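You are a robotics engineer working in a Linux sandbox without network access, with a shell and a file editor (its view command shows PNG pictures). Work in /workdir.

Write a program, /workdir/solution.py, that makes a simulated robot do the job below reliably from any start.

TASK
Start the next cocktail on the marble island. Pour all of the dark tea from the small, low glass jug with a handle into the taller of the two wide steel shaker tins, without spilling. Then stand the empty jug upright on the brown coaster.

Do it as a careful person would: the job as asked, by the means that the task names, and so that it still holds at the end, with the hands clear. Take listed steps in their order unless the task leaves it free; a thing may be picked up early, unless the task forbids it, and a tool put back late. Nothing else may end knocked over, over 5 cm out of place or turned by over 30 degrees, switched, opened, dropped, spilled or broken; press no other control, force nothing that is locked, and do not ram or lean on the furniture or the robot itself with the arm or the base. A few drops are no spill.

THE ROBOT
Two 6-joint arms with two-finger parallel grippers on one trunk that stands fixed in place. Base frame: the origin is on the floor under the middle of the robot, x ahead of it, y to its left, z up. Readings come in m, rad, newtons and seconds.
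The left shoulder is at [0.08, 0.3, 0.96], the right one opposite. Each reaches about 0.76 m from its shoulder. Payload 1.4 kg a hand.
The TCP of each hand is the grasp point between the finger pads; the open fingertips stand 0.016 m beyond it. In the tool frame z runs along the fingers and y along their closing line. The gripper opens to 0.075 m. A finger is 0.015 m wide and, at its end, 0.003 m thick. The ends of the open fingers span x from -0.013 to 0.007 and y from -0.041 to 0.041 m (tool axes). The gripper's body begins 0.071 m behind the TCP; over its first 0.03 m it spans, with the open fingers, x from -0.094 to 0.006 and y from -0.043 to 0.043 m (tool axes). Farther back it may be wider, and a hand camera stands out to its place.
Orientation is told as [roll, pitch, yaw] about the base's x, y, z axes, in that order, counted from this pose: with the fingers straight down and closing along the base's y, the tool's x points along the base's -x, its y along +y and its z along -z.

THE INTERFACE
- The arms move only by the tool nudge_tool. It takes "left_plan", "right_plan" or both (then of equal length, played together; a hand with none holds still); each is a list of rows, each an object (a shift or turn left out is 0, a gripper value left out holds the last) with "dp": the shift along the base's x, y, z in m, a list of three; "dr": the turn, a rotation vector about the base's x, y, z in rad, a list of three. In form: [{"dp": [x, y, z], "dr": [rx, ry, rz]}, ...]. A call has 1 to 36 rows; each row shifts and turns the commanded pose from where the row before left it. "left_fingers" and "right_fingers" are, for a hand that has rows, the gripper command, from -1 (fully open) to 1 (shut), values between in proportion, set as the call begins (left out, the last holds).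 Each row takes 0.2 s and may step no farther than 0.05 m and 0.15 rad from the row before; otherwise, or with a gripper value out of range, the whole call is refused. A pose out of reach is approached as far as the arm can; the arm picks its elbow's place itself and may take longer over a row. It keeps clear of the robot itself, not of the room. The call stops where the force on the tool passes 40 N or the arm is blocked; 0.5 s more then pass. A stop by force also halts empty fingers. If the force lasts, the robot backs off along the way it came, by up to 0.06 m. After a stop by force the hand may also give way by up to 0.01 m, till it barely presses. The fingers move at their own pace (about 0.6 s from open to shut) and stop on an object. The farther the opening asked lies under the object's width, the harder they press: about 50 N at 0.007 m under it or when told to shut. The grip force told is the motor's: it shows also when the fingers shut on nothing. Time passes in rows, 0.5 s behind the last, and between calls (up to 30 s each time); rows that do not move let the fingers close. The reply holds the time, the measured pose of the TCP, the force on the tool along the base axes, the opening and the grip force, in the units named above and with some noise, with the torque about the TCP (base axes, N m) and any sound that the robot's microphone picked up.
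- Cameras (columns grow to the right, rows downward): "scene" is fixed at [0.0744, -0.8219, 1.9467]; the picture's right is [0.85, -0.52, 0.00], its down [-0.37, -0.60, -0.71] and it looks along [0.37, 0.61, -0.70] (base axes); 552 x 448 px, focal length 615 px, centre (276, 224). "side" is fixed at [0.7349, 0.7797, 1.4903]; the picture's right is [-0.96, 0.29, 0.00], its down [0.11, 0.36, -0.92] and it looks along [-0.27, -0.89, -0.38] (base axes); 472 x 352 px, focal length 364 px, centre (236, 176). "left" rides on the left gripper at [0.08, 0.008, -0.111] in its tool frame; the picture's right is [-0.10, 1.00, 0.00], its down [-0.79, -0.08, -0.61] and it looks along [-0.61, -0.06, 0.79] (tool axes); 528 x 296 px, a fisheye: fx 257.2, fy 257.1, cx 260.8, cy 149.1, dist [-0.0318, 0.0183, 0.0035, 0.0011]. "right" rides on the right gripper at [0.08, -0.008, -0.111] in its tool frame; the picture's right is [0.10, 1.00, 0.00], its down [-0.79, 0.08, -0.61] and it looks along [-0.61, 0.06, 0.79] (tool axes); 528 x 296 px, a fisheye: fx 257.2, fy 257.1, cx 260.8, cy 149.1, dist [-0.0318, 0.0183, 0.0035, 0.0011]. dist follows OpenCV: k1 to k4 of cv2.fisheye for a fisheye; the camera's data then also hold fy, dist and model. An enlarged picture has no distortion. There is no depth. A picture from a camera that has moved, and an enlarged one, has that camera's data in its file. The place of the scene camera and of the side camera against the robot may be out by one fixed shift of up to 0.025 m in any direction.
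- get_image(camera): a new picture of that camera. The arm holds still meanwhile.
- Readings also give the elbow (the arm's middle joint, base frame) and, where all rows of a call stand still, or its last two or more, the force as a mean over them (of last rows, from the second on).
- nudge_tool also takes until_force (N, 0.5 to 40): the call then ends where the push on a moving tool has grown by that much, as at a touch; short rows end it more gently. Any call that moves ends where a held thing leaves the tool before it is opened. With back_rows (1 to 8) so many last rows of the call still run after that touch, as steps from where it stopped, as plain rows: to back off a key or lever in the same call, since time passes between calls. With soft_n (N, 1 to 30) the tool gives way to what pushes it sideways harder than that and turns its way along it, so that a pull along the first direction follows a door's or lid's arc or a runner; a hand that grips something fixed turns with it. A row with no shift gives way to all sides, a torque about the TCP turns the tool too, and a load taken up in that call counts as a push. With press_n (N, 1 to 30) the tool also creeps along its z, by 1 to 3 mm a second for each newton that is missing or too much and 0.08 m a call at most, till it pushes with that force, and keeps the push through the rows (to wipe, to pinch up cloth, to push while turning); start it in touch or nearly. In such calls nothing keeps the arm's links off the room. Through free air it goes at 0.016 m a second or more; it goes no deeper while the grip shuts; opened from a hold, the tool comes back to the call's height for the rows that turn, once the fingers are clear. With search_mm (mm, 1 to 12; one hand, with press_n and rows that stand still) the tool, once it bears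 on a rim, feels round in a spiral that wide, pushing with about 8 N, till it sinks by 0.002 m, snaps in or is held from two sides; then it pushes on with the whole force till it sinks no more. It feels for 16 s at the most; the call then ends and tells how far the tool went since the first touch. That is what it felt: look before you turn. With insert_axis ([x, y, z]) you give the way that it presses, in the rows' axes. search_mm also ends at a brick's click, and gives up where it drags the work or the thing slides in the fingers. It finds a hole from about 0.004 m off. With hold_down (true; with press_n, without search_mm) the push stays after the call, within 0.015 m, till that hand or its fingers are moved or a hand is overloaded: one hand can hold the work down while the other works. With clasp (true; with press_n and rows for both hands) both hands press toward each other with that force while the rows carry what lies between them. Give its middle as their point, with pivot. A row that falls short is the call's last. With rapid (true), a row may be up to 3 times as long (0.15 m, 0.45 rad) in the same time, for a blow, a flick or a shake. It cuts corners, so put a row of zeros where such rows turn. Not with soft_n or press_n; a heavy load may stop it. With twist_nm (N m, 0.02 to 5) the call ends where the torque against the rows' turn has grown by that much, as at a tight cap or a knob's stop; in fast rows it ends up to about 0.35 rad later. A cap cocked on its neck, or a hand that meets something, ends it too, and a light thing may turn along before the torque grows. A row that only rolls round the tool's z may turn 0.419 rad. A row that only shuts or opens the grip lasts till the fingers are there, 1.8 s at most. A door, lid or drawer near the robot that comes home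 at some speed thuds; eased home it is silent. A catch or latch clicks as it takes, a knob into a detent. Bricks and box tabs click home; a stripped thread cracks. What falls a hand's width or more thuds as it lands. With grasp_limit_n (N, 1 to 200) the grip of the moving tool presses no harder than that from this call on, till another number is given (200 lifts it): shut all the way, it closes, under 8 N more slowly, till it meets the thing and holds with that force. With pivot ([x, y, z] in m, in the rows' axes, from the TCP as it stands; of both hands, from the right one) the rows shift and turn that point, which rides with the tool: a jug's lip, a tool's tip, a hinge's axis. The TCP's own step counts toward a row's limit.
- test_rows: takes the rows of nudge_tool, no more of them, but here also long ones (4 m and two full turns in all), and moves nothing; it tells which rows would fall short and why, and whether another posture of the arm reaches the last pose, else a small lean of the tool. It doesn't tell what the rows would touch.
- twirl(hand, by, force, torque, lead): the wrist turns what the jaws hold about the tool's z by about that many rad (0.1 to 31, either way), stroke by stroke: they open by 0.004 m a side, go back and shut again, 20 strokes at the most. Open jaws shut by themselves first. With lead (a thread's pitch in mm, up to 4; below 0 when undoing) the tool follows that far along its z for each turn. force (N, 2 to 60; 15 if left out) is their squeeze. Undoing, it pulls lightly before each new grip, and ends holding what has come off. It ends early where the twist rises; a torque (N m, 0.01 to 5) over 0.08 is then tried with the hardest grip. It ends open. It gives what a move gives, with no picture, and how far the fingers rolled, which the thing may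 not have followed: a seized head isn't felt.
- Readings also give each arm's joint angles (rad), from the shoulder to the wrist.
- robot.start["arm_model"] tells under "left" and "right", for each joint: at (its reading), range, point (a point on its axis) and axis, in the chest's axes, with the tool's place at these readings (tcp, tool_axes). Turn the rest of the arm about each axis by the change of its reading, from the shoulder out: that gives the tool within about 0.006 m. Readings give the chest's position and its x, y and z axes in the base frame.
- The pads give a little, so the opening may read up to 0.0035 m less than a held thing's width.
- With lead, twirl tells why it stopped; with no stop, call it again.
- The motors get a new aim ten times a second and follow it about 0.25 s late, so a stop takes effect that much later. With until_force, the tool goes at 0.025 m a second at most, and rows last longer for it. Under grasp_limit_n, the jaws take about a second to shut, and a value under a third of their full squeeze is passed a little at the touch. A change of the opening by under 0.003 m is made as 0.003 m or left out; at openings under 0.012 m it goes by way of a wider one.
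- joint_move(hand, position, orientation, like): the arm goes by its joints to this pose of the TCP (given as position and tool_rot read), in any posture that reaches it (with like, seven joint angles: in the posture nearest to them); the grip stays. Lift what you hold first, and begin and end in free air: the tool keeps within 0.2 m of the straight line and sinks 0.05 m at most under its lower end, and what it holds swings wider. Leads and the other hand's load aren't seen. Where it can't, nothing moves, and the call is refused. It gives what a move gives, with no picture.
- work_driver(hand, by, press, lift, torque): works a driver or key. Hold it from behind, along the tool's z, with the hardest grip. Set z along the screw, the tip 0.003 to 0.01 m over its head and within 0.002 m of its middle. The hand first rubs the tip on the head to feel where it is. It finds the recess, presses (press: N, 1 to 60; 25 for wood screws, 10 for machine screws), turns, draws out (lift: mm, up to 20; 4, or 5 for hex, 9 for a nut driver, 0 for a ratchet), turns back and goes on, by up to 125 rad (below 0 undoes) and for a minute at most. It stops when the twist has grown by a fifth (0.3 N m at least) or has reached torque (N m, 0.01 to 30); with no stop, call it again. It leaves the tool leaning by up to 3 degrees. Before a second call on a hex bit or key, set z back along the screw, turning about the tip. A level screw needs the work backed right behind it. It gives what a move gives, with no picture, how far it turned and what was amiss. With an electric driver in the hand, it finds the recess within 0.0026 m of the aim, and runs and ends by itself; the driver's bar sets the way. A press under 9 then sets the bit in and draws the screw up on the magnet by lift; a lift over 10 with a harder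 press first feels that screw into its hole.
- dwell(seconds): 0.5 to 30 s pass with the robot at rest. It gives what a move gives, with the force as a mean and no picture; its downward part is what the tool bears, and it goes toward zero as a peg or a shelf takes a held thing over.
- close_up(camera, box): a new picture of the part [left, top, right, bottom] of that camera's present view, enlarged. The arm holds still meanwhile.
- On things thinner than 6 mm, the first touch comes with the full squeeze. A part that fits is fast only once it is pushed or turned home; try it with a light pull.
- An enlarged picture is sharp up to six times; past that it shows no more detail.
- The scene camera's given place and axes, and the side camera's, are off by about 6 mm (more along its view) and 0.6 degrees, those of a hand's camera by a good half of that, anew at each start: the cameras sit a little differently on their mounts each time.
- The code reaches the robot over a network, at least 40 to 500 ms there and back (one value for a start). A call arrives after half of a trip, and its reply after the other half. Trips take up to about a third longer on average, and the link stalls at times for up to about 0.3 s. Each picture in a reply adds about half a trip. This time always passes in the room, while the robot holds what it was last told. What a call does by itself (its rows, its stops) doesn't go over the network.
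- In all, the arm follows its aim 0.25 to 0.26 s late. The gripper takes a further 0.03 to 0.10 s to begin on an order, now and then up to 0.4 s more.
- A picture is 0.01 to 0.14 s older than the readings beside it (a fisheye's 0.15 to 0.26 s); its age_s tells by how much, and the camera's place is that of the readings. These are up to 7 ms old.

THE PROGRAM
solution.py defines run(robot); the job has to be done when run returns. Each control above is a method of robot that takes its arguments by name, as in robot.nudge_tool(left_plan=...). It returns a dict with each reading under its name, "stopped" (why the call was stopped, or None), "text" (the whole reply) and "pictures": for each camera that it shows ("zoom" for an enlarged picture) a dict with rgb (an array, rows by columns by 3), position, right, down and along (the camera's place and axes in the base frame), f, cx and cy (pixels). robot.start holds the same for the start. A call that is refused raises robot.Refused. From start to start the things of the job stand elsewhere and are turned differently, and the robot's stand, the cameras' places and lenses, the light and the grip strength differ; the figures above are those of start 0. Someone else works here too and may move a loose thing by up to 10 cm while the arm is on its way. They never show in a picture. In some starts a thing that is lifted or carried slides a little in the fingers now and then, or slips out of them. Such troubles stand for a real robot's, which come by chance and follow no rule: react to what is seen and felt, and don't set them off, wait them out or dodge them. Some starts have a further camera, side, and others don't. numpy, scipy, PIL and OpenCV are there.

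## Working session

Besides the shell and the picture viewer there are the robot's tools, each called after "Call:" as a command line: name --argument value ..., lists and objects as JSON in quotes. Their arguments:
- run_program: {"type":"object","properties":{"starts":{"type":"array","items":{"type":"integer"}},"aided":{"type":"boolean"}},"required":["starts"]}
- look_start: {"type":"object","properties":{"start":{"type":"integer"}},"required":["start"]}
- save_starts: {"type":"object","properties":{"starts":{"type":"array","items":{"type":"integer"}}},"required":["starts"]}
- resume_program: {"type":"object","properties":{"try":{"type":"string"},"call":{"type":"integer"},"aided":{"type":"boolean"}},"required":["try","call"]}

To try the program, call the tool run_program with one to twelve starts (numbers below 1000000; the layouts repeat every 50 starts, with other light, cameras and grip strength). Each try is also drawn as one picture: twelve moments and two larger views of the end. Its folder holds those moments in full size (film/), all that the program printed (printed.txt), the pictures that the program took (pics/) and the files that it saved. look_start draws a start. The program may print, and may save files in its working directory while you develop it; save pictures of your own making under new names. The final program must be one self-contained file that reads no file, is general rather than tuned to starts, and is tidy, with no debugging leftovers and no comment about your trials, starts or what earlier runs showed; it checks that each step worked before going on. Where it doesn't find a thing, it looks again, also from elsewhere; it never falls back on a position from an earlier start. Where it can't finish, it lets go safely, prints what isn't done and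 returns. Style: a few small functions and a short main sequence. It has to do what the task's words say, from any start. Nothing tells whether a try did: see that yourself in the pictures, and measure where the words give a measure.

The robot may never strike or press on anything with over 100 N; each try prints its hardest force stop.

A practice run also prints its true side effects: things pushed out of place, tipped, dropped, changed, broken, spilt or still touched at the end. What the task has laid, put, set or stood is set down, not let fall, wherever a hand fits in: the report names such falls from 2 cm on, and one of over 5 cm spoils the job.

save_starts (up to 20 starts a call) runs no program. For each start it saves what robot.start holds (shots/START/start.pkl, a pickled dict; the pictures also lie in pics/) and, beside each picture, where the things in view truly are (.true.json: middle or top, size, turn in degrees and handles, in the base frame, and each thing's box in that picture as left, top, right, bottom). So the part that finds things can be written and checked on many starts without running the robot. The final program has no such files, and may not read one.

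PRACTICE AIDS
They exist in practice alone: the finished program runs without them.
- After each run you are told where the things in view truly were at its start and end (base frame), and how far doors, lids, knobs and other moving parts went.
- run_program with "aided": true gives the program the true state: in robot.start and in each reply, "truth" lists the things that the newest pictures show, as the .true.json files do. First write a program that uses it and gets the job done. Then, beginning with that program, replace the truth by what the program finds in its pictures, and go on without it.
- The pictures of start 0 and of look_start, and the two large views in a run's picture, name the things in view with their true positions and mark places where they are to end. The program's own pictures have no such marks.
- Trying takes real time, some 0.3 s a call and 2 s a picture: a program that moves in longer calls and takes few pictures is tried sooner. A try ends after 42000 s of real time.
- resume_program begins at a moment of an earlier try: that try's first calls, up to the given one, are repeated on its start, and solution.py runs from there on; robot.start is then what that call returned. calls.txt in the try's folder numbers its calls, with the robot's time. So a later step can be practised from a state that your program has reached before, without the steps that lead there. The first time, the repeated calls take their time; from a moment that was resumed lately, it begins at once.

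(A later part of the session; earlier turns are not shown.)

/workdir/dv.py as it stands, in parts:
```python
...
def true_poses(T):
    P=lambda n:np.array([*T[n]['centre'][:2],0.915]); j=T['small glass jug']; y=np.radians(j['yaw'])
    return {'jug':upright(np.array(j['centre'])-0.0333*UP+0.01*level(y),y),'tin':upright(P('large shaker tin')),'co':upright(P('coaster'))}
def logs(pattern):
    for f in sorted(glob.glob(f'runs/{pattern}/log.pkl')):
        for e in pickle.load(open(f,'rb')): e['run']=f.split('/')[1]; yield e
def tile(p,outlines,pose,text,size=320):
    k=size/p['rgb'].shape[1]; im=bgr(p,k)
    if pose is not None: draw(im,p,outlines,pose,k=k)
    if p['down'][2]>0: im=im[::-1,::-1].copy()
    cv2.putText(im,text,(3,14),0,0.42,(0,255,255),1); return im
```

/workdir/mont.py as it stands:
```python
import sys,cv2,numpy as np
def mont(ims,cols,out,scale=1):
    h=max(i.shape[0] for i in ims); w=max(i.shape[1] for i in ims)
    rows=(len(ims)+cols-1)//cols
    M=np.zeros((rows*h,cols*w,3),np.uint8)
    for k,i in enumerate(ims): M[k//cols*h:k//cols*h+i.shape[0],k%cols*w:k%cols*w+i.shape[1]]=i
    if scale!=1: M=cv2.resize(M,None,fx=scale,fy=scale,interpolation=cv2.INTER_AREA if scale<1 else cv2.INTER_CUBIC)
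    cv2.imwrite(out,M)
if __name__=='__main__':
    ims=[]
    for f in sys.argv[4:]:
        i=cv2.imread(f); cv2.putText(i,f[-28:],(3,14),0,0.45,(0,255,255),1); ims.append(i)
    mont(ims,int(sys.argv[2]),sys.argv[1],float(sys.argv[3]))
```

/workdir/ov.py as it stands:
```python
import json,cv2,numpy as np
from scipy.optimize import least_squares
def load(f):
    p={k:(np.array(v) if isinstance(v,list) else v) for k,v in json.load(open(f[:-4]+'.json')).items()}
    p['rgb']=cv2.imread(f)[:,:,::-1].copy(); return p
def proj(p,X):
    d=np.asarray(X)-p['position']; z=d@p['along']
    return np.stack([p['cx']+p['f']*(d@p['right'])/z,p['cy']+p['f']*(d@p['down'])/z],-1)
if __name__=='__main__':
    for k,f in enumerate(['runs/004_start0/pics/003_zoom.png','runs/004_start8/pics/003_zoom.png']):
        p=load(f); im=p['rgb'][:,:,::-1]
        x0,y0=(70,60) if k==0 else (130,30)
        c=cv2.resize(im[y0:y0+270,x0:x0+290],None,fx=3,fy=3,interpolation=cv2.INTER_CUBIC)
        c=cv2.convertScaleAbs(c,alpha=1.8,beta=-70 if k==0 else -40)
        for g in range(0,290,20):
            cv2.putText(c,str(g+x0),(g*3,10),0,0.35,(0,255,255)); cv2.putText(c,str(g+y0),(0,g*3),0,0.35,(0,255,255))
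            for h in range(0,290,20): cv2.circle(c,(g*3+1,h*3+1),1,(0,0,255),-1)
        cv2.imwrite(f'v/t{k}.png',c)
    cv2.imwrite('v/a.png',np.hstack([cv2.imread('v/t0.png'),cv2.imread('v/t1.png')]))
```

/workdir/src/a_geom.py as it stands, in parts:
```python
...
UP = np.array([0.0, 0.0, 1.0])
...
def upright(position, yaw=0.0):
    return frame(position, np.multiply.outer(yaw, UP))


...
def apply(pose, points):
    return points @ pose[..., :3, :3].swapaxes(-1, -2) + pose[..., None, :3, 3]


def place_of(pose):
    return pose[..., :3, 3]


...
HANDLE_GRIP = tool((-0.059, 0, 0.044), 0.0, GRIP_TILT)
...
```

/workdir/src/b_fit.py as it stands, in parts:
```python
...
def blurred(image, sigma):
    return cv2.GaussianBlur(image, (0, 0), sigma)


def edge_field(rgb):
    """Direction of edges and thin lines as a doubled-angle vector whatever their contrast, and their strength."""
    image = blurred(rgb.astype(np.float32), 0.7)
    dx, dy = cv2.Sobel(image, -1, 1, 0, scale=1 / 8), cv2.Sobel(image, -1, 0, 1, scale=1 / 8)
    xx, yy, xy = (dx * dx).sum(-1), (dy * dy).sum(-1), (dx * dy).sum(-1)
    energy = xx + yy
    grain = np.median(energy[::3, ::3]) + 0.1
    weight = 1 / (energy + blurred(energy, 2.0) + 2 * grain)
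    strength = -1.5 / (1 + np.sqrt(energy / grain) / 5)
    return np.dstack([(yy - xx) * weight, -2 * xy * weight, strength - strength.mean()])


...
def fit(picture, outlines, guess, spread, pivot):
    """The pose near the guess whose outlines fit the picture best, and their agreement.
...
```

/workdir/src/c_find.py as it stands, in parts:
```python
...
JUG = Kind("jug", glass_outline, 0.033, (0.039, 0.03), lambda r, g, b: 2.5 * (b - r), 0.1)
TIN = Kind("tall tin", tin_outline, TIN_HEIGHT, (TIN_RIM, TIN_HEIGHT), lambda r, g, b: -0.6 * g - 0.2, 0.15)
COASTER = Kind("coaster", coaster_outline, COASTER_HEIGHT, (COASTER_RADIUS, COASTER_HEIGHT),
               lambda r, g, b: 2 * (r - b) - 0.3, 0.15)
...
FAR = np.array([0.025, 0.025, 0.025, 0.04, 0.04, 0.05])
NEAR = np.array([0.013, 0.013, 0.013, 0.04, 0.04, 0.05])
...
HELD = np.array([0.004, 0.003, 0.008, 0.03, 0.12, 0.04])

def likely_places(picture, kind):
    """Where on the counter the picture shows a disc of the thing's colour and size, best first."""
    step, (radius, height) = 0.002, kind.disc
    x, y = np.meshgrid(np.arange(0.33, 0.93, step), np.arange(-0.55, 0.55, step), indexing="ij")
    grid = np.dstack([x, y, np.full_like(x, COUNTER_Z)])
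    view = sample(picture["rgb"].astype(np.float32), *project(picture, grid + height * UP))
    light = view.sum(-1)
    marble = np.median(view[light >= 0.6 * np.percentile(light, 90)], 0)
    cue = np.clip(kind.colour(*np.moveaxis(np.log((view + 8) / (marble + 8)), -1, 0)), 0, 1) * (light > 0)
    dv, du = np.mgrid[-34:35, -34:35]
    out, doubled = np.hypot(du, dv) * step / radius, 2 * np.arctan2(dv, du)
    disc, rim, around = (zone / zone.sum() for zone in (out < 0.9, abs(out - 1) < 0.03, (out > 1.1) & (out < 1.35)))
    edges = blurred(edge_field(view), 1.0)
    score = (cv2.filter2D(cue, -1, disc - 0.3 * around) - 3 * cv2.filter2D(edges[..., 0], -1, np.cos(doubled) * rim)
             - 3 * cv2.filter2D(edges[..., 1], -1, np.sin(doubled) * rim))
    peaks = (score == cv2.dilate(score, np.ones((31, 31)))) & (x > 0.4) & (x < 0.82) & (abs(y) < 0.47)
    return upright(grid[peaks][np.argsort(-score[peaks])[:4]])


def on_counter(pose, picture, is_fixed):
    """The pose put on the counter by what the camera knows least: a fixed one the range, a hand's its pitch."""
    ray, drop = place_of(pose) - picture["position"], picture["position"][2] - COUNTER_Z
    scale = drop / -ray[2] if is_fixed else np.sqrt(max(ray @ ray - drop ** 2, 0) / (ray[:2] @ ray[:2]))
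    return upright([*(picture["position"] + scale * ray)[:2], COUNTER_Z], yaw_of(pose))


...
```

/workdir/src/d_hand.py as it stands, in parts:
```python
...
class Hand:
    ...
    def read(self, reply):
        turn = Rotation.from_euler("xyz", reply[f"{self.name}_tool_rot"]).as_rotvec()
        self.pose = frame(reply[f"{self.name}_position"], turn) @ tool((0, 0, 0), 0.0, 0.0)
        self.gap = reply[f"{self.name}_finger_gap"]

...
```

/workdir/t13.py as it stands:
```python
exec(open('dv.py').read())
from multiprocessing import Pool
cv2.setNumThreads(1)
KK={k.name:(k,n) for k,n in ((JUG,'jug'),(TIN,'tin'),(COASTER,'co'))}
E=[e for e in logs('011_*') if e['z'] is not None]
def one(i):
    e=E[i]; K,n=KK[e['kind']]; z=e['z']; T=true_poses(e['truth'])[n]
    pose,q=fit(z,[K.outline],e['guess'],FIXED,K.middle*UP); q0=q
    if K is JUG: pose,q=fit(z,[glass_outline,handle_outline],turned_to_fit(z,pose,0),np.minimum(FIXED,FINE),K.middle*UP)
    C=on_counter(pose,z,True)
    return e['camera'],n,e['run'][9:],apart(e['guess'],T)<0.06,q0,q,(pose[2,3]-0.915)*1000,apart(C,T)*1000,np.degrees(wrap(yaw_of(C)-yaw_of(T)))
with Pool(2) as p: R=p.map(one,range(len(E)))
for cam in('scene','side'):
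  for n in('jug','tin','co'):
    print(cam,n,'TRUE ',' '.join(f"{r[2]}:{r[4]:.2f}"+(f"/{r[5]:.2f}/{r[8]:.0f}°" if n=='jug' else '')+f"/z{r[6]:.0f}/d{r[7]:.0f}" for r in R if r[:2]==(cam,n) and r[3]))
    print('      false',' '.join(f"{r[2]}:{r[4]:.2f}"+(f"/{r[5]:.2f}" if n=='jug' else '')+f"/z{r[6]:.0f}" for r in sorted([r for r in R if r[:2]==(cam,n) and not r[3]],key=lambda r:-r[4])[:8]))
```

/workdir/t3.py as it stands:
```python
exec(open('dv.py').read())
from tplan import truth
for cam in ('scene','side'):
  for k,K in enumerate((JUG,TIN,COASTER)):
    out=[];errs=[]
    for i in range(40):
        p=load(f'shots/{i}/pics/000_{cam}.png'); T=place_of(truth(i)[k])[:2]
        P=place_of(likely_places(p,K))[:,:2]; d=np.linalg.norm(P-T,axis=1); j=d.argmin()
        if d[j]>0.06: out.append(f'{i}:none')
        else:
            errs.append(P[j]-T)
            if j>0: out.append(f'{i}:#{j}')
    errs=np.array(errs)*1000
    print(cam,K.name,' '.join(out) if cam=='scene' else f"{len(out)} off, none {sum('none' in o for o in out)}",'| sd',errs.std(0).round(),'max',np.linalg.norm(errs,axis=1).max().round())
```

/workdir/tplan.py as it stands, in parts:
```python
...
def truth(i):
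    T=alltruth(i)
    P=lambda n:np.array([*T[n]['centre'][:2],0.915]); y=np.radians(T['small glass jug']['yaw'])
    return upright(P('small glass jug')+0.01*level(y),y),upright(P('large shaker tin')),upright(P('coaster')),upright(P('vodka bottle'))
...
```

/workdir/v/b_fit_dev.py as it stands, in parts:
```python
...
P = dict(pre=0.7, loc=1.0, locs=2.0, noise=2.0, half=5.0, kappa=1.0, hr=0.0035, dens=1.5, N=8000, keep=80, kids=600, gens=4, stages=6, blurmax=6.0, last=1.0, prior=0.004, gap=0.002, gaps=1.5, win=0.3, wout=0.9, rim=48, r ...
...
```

View /workdir/v/m.png

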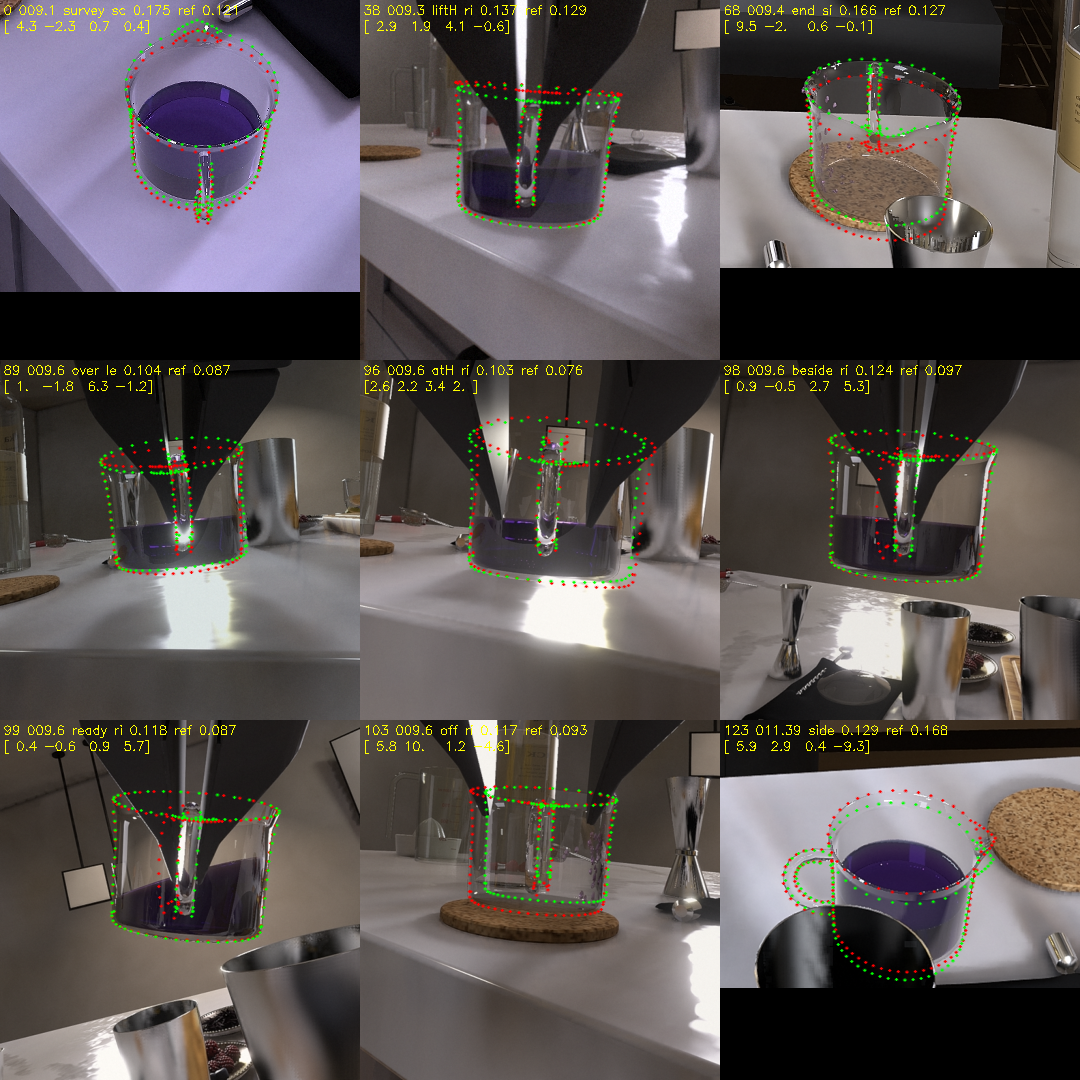

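```bash
cd /workdir && python - <<'EOF'
s=open('src/b_fit.py').read()
s=s.replace('''    image = blurred(rgb.astype(np.float32), 0.7)
''','''    image = blurred(rgb.astype(np.float32), 0.6)
    image -= blurred(image, 1.7)
''').replace("weight = 1 / (energy + blurred(energy, 2.0) + 2 * grain)","weight = 1 / (energy + 0.6 * blurred(energy, 2.0) + 1.5 * grain)")
s=s.replace('Direction of edges and thin lines as a doubled-angle vector whatever their contrast, and their strength.','Direction of sharp edges and thin lines as a doubled-angle vector, however faint, and their strength.')
open('src/b_fit.py','w').write(s)
EOF
export OMP_NUM_THREADS=1 OPENBLAS_NUM_THREADS=1; python t13.py; python t3.py
```

```text
scene jug TRUE  10:0.20/0.19/1°/z5/d22 13:0.13/0.12/-1°/z10/d34 17:0.26/0.26/-1°/z-1/d15 20:0.21/0.21/-2°/z3/d18 23:0.22/0.24/1°/z6/d11 26:0.30/0.27/-1°/z18/d9 30:0.24/0.23/-0°/z1/d29 33:0.26/0.24/-0°/z7/d20 36:0.21/0.20/-1°/z-2/d10 39:0.20/0.21/0°/z-9/d11
      false 26:0.24/0.18/z25 10:0.20/0.20/z7 39:0.20/0.15/z17 20:0.18/0.14/z-7 33:0.16/0.13/z45 20:0.15/0.13/z29 39:0.15/0.13/z8 17:0.14/0.11/z19
scene tin TRUE  10:0.35/z9/d20 13:0.35/z6/d31 17:0.37/z-0/d19 20:0.35/z6/d11 23:0.37/z11/d7 26:0.37/z21/d11 30:0.38/z2/d26 33:0.36/z8/d18 36:0.35/z-2/d9 39:0.39/z-9/d13
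      false 26:0.31/z-85 13:0.24/z-68 36:0.17/z-38 39:0.15/z-59 30:0.14/z2 17:0.13/z-43 39:0.13/z14 23:0.13/z-32
scene co TRUE  10:0.26/z6/d20 13:0.29/z3/d38 17:0.24/z7/d17 20:0.30/z4/d19 23:0.25/z6/d7 26:0.38/z5/d13 30:0.28/z-4/d31 33:0.27/z-5/d18 36:0.31/z-14/d10 39:0.31/z-13/d18
      false 26:0.44/z-10 36:0.42/z49 17:0.41/z-49 33:0.39/z-11 10:0.39/z-33 23:0.37/z-24 39:0.36/z77 30:0.32/z-9
side jug TRUE  10:0.20/0.16/-0°/z7/d11 13:0.21/0.20/0°/z-4/d20 17:0.16/0.16/0°/z12/d22 17:0.16/0.15/0°/z15/d21 20:0.23/0.21/-0°/z3/d21 20:0.22/0.21/-0°/z3/d20 23:0.14/0.19/-1°/z3/d23 26:0.19/0.18/1°/z6/d27 33:0.17/0.13/8°/z4/d20 36:0.13/0.12/26°/z-39/d67 39:0.18/0.16/-13°/z-18/d13
      false 13:0.18/0.13/z31 30:0.16/0.12/z-33 30:0.15/0.12/z18 26:0.15/0.13/z55 23:0.13/0.12/z64 39:0.11/0.10/z29 10:0.10/0.09/z61 36:0.09/0.06/z49
side tin TRUE  10:0.31/z8/d12 13:0.35/z-1/d20 17:0.34/z12/d20 20:0.31/z2/d14 23:0.30/z1/d17 26:0.35/z8/d23 30:0.30/z12/d33 33:0.32/z3/d18 36:0.34/z9/d11 39:0.32/z7/d7
      false 39:0.16/z-76 17:0.11/z-12 36:0.10/z-2 10:0.09/z-43 20:0.09/z9 23:0.08/z-23 30:0.08/z19 33:0.08/z-27
side co TRUE  10:0.17/z9/d12 13:0.19/z-1/d22 17:0.21/z9/d25 20:0.24/z10/d10 23:0.20/z3/d17 26:0.21/z5/d29 30:0.25/z13/d41 33:0.17/z-10/d23 36:0.23/z6/d6 39:0.20/z7/d7
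      false 17:0.38/z10 36:0.34/z10 30:0.30/z-22 20:0.22/z-22 33:0.20/z-5 10:0.14/z2 26:0.11/z-7 13:0.11/z8
scene jug 13:#2 39:#1 | sd [14. 13.] max 48.0
scene tall tin 24:#1 | sd [12. 11.] max 37.0
scene coaster  | sd [13. 13.] max 42.0
side jug 8 off, none 2 | sd [17. 20.] max 58.0
side tall tin 20 off, none 11 | sd [14. 11.] max 37.0
side coaster 0 off, none 0 | sd [15. 13.] max 38.0
```

```bash
cd /workdir && cat > t18.py <<'EOF'
exec(open('dv.py').read())
from tplan import truth,alltruth
src=open('src/c_find.py').read(); a=src.index('def likely_places'); b=src.index('def on_counter')
exec(src[a:b].replace('return upright(grid[peaks][np.argsort(-score[peaks])[:4]])','o=np.argsort(-score[peaks])[:5]; return grid[peaks][o],score[peaks][o],cv2.filter2D(cue,-1,disc)[peaks][o]'))
def tea(r,g,b): return np.minimum(2.5*(b-r),2.5*(b-g))
for K,k in ((JUG,0),(JUG._replace(colour=tea),0),(JUG._replace(colour=lambda r,g,b:2.5*(b-g)),0),(TIN,1),(COASTER,2)):
  for cam in('scene','side'):
    Tr=[];Fa=[];rank=[]
    for i in range(40):
        p=load(f'shots/{i}/pics/000_{cam}.png'); t=truth(i); T=place_of(t[k]); P,s,c=likely_places(p,K); d=np.linalg.norm(P-T,axis=1); j=d.argmin()
        if d[j]<0.06: Tr.append(c[j]); rank.append(j)
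        else: rank.append(9); j=9
        Fa+=[(round(float(c[m]),2),i,m,P[m][:2].round(2).tolist()) for m in range(min(j,5)) if d[m]>0.06]
    print(K.name,cam,'true',np.sort(Tr)[[0,1,2,5,15]].round(2),'ranks',np.bincount(rank),'ahead',sorted(Fa)[::-1][:4])
EOF
python t18.py
```

```text
jug scene true [0.49 0.61 0.62 0.76 0.81] ranks [38  1  1] ahead [(0.36, 13, 0, [0.74, -0.42]), (0.28, 39, 0, [0.75, -0.4]), (0.23, 13, 1, [0.48, -0.37])]
jug side true [0.07 0.08 0.1  0.3  0.53] ranks [32  5  0  1  0  0  0  0  0  2] ahead [(0.3, 3, 2, [0.73, 0.1]), (0.29, 3, 0, [0.73, 0.16]), (0.25, 3, 4, [0.54, 0.12]), (0.24, 16, 0, [0.68, 0.13])]
jug scene true [0.42 0.59 0.61 0.76 0.81] ranks [38  1  1] ahead [(0.35, 13, 0, [0.74, -0.42]), (0.28, 39, 0, [0.75, -0.4]), (0.16, 13, 1, [0.48, -0.37])]
jug side true [0.02 0.04 0.04 0.29 0.53] ranks [31  6  0  1  0  0  0  0  0  2] ahead [(0.28, 3, 3, [0.65, -0.44]), (0.18, 3, 4, [0.73, 0.1]), (0.17, 3, 0, [0.73, 0.16]), (0.08, 16, 0, [0.68, 0.13])]
jug scene true [0.45 0.63 0.66 0.82 0.86] ranks [28  8  4] ahead [(0.95, 5, 0, [0.58, -0.43]), (0.92, 36, 0, [0.7, -0.44]), (0.92, 35, 0, [0.71, -0.38]), (0.92, 21, 0, [0.64, -0.39])]
jug side true [0.02 0.04 0.05 0.36 0.65] ranks [29 10  0  0  0  0  0  0  0  1] ahead [(0.93, 5, 0, [0.46, -0.42]), (0.87, 7, 0, [0.47, -0.46]), (0.68, 28, 0, [0.44, -0.47]), (0.49, 3, 0, [0.65, -0.44])]
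tall tin scene true [0.35 0.38 0.39 0.42 0.5 ] ranks [39  1] ahead [(0.81, 24, 0, [0.61, -0.07])]
tall tin side true [0.29 0.38 0.38 0.42 0.52] ranks [20  3  2  4  2  0  0  0  0  9] ahead [(0.99, 12, 0, [0.67, -0.03]), (0.95, 17, 2, [0.72, -0.1]), (0.92, 39, 0, [0.66, -0.01]), (0.91, 21, 0, [0.7, 0.08])]
coaster scene true [0.51 0.72 0.74 0.75 0.79] ranks [40] ahead []
coaster side true [0.64 0.69 0.71 0.76 0.85] ranks [40] ahead []
```

```bash
cd /workdir && cat > t18.py <<'EOF'
exec(open('dv.py').read())
from tplan import truth,alltruth
src=open('src/c_find.py').read(); a=src.index('def likely_places'); b=src.index('def on_counter')
exec(src[a:b].replace('- 3 *','- WR *').replace('0.3 * around','WA * around').replace('return upright(grid[peaks][np.argsort(-score[peaks])[:4]])','o=np.argsort(-score[peaks])[:8]; return grid[peaks][o],score[peaks][o],cv2.filter2D(cue,-1,disc)[peaks][o]'))
PI=[(load(f'shots/{i}/pics/000_scene.png'),truth(i)) for i in range(40)]
for K,k in ((JUG,0),(TIN,1),(COASTER,2)):
  for WR,WA in ((1,.3),(2,.3),(3,.3),(2,0)):
    L=[];E=[]
    for i,(p,t) in enumerate(PI):
        T=place_of(t[k]); P,s,c=likely_places(p,K); d=np.linalg.norm(P-T,axis=1); ok=c>0.3
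        L.append(max(s[(d<0.06)&ok],default=-1)-max(s[(d>=0.06)&ok],default=0)); E.append(d.min())
    print(K.name,WR,WA,np.sort(L)[[0,1,2,3,4,20]].round(2),np.argsort(L)[:3],np.mean(E).round(4))
EOF
python t18.py
```

```text
jug 1 0.3 [-0.12  0.28  0.3   0.33  0.35  0.63] [13 20  6] 0.0178
jug 2 0.3 [-0.33  0.2   0.2   0.21  0.25  0.73] [13  9 20] 0.0184
jug 3 0.3 [-0.55  0.07  0.11  0.12  0.13  1.  ] [13  9  4] 0.0184
jug 2 0 [-0.3   0.22  0.23  0.25  0.27  0.72] [13  9 20] 0.0185
tall tin 1 0.3 [-0.27 -0.14 -0.13 -0.1  -0.09  0.1 ] [24 15  4] 0.0149
tall tin 2 0.3 [-0.15  0.04  0.07  0.1   0.12  0.35] [24  4 15] 0.015
tall tin 3 0.3 [-0.04  0.13  0.2   0.21  0.27  0.55] [24  4 30] 0.015
tall tin 2 0 [-0.16 -0.01  0.05  0.06  0.1   0.31] [24  4 15] 0.0149
coaster 1 0.3 [0.13 0.17 0.17 0.18 0.25 0.68] [20 37 26] 0.0167
coaster 2 0.3 [0.13 0.2  0.2  0.27 0.36 0.91] [20 28 37] 0.0166
coaster 3 0.3 [0.14 0.22 0.24 0.36 0.47 1.21] [20 28 37] 0.0166
coaster 2 0 [0.06 0.07 0.12 0.17 0.24 0.84] [20 28 37] 0.0166
```

```bash
cd /workdir && cat >> t18.py <<'EOF'
EOF
python - <<'EOF'
s=open('/workdir/t18.py').read().split('for K,k in')[0]
exec(s)
WR,WA=2,.3
for f in ('np.minimum(4*(b-r),3*(b-g)-0.4)','np.minimum(4*(b-r),4*(b-g)-0.8)','np.minimum(4*(b-r)-0.2,3*(b-g)-0.6)','np.minimum(np.minimum(4*(b-r),3*(b-g)-0.3),-g)'):
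  for cam in('scene','side'):
    K=JUG._replace(colour=eval('lambda r,g,b:'+f)); A=[];B=[];L=[]
    for i,(p,t) in enumerate(PI):
        if cam=='side': p=load(f'shots/{i}/pics/000_side.png')
        P,s,c=likely_places(p,K); d=np.linalg.norm(P-place_of(t[0]),axis=1); ok=c>0.25
        A.append(max(c[d<0.06],default=0)); B.append(max(c[d>=0.06],default=0)); L.append(max(s[(d<0.06)&ok],default=-1)-max(s[(d>=0.06)&ok],default=0))
    print(f,cam,'true',np.sort(A)[[0,1,2,5,20]].round(2),'false',np.sort(B)[[-1,-2,-5,20]].round(2),'lead',np.sort(L)[:4].round(2),(np.array(L)<0).sum())
EOF
```

```text
np.minimum(4*(b-r),3*(b-g)-0.4) scene true [0.32 0.58 0.65 0.7  0.8 ] false [0.57 0.56 0.49 0.06] lead [-0.63 -0.27 -0.03 -0.  ] 4
np.minimum(4*(b-r),3*(b-g)-0.4) side true [-0.    0.    0.    0.19  0.45] false [0.42 0.42 0.25 0.01] lead [-1. -1. -1. -1.] 8
np.minimum(4*(b-r),4*(b-g)-0.8) scene true [0.3  0.54 0.55 0.65 0.77] false [0.55 0.52 0.48 0.  ] lead [-0.64 -0.29 -0.04 -0.02] 4
np.minimum(4*(b-r),4*(b-g)-0.8) side true [-0.    0.    0.    0.01  0.34] false [0.41 0.4  0.2  0.  ] lead [-1. -1. -1. -1.] 13
np.minimum(4*(b-r)-0.2,3*(b-g)-0.6) scene true [0.29 0.51 0.54 0.6  0.74] false [0.37 0.36 0.31 0.  ] lead [-0.48  0.07  0.13  0.2 ] 1
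np.minimum(4*(b-r)-0.2,3*(b-g)-0.6) side true [-0.   -0.    0.    0.    0.28] false [0.22 0.19 0.13 0.  ] lead [-1. -1. -1. -1.] 15
np.minimum(np.minimum(4*(b-r),3*(b-g)-0.3),-g) scene true [0.35 0.59 0.66 0.73 0.81] false [0.58 0.57 0.51 0.12] lead [-0.61 -0.23 -0.    0.02] 3
np.minimum(np.minimum(4*(b-r),3*(b-g)-0.3),-g) side true [-0.    0.    0.    0.25  0.53] false [0.43 0.42 0.3  0.01] lead [-1.58 -1.   -1.   -1.  ] 6
```

```bash
cd /workdir && cat > t19.py <<'EOF'
exec(open('dv.py').read())
B=[glass_outline,handle_outline]; T=[]
for e in logs('009_start[1-6]'):
    Tr=true_poses(e['truth']); o=''
    for key,K,n in (('mouth',TIN,'tin'),('tin',TIN,'tin'),('co',COASTER,'co')):
        z=e['zoom'].get(key)
        if z is None or e['camera'] in('scene','side'): continue
        look=e['tag'].startswith('look'); F,q=fit(z,[K.outline],Tr[n],FAR if look else NEAR,K.middle*UP); p=apply(F,K.middle*UP)[0]; tp=apply(Tr[n],K.middle*UP)[0]
        o+=f" {n} q{q:.2f} d{((p-tp)*1000).round()}"
        if look and n=='co': o+=f" oc{((place_of(on_counter(F,z,False))-place_of(Tr[n]))[:2]*1000).round()}"
        if 'held' in e['zoom']:
            J,qj=fit(e['zoom']['held'],B,e['pose']@np.linalg.inv(e['grip']),HELD,place_of(HANDLE_GRIP)); c=apply(J,np.array([[-0.01,0,0.0335]]))[0]
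            o+=f" qj{qj:.2f} rel{(((p-c)-(tp-e['truth']['small glass jug']['centre']))*1000).round()}"
            T.append(tile(z,[K.outline],F,e['run'][9:]+e['tag'],260))
    if e['tag']=='look_survey' and e['zoom']['jug']:
        z=e['zoom']['jug']; F,q=fit(z,B,Tr['jug'],FAR,0.033*UP); o+=f" jug q{q:.2f} oc{((place_of(on_counter(F,z,False))-place_of(Tr['jug']))[:2]*1000).round()}"
    if o: print(e['run'][9:],e['tag'][:4],e['camera'][0],o)
mont([cv2.resize(t,(260,260)) for t in T],5,'v/m.png')
EOF
python t19.py
```

```text
1 look l  tin q0.22 d[-1. -6. 22.] co q0.27 d[ 16. -10.  15.] oc[ 3. -9.] jug q0.23 oc[4. 1.]
1 look r  tin q0.18 d[8. 8. 9.] co q0.27 d[ 2.  6. 22.] oc[-3. -3.] jug q0.17 oc[-3.  7.]
2 look l  tin q0.08 d[ 23. -29.   9.] co q0.28 d[  7. -13.  24.] oc[-10.  -9.] jug q0.18 oc[-9. -0.]
2 look r  tin q0.27 d[ 7.  6. -4.] co q0.26 d[ 8. 14. 13.] oc[4. 9.] jug q0.21 oc[ 3. 15.]
2 besi r  tin q0.32 d[ 6. 10.  3.] qj0.14 rel[-2.  1. -7.]
2 read r  tin q0.26 d[ 6.  4. 10.] qj0.16 rel[-3.  2. -4.]
2 coas r  co q0.26 d[ 1. 16.  8.] qj0.15 rel[-4.  3. -4.]
3 look l  tin q0.21 d[-16.  -3. -21.] co q0.26 d[  0.  -1. -18.] oc[15.  1.] jug q0.28 oc[-3. -6.]
3 look r  tin q0.21 d[ 2.  4. 25.] co q0.23 d[24.  5. 49.] oc[ 14. -11.] jug q0.15 oc[-2. -3.]
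4 look l  tin q0.16 d[ -2.  10. -18.] co q0.24 d[-11.  10. -14.] oc[-0. 13.] jug q0.20 oc[2. 9.]
4 look r  tin q0.19 d[ 3.  2. 15.] co q0.28 d[13.  8. 25.] oc[8. 0.] jug q0.26 oc[8. 9.]
4 besi r  tin q0.31 d[ 4.  6. 14.] qj0.16 rel[-3. -0. -3.]
4 read r  tin q0.30 d[ 6.  0. 16.] qj0.17 rel[-2.  2. -3.]
4 coas l  co q0.29 d[ -4.   3. -17.] qj0.18 rel[-8. -0. -5.]
5 look l  tin q0.13 d[ 33. -35. -42.] jug q0.23 oc[-2. -7.]
5 look r  tin q0.21 d[ -2.  -8. -10.] co q0.26 d[  0.  -4. -12.] oc[3. 0.] jug q0.24 oc[4. 1.]
6 look l  tin q0.14 d[ 19.  -4. -20.] co q0.27 d[8. 2. 8.] oc[3. 2.] jug q0.22 oc[11.  2.]
6 look r  tin q0.15 d[-4. 10.  7.] co q0.29 d[-7.  9.  7.] oc[-9.  7.] jug q0.23 oc[-1.  6.]
6 besi r  tin q0.28 d[ 8. -1.  9.] qj0.15 rel[-1.  3.  0.]
6 read r  tin q0.28 d[ 7. -6.  9.] qj0.14 rel[ 1.  0. -1.]
6 coas r  co q0.28 d[ 4.  5. 12.] qj0.14 rel[-1.  1. -1.]
```

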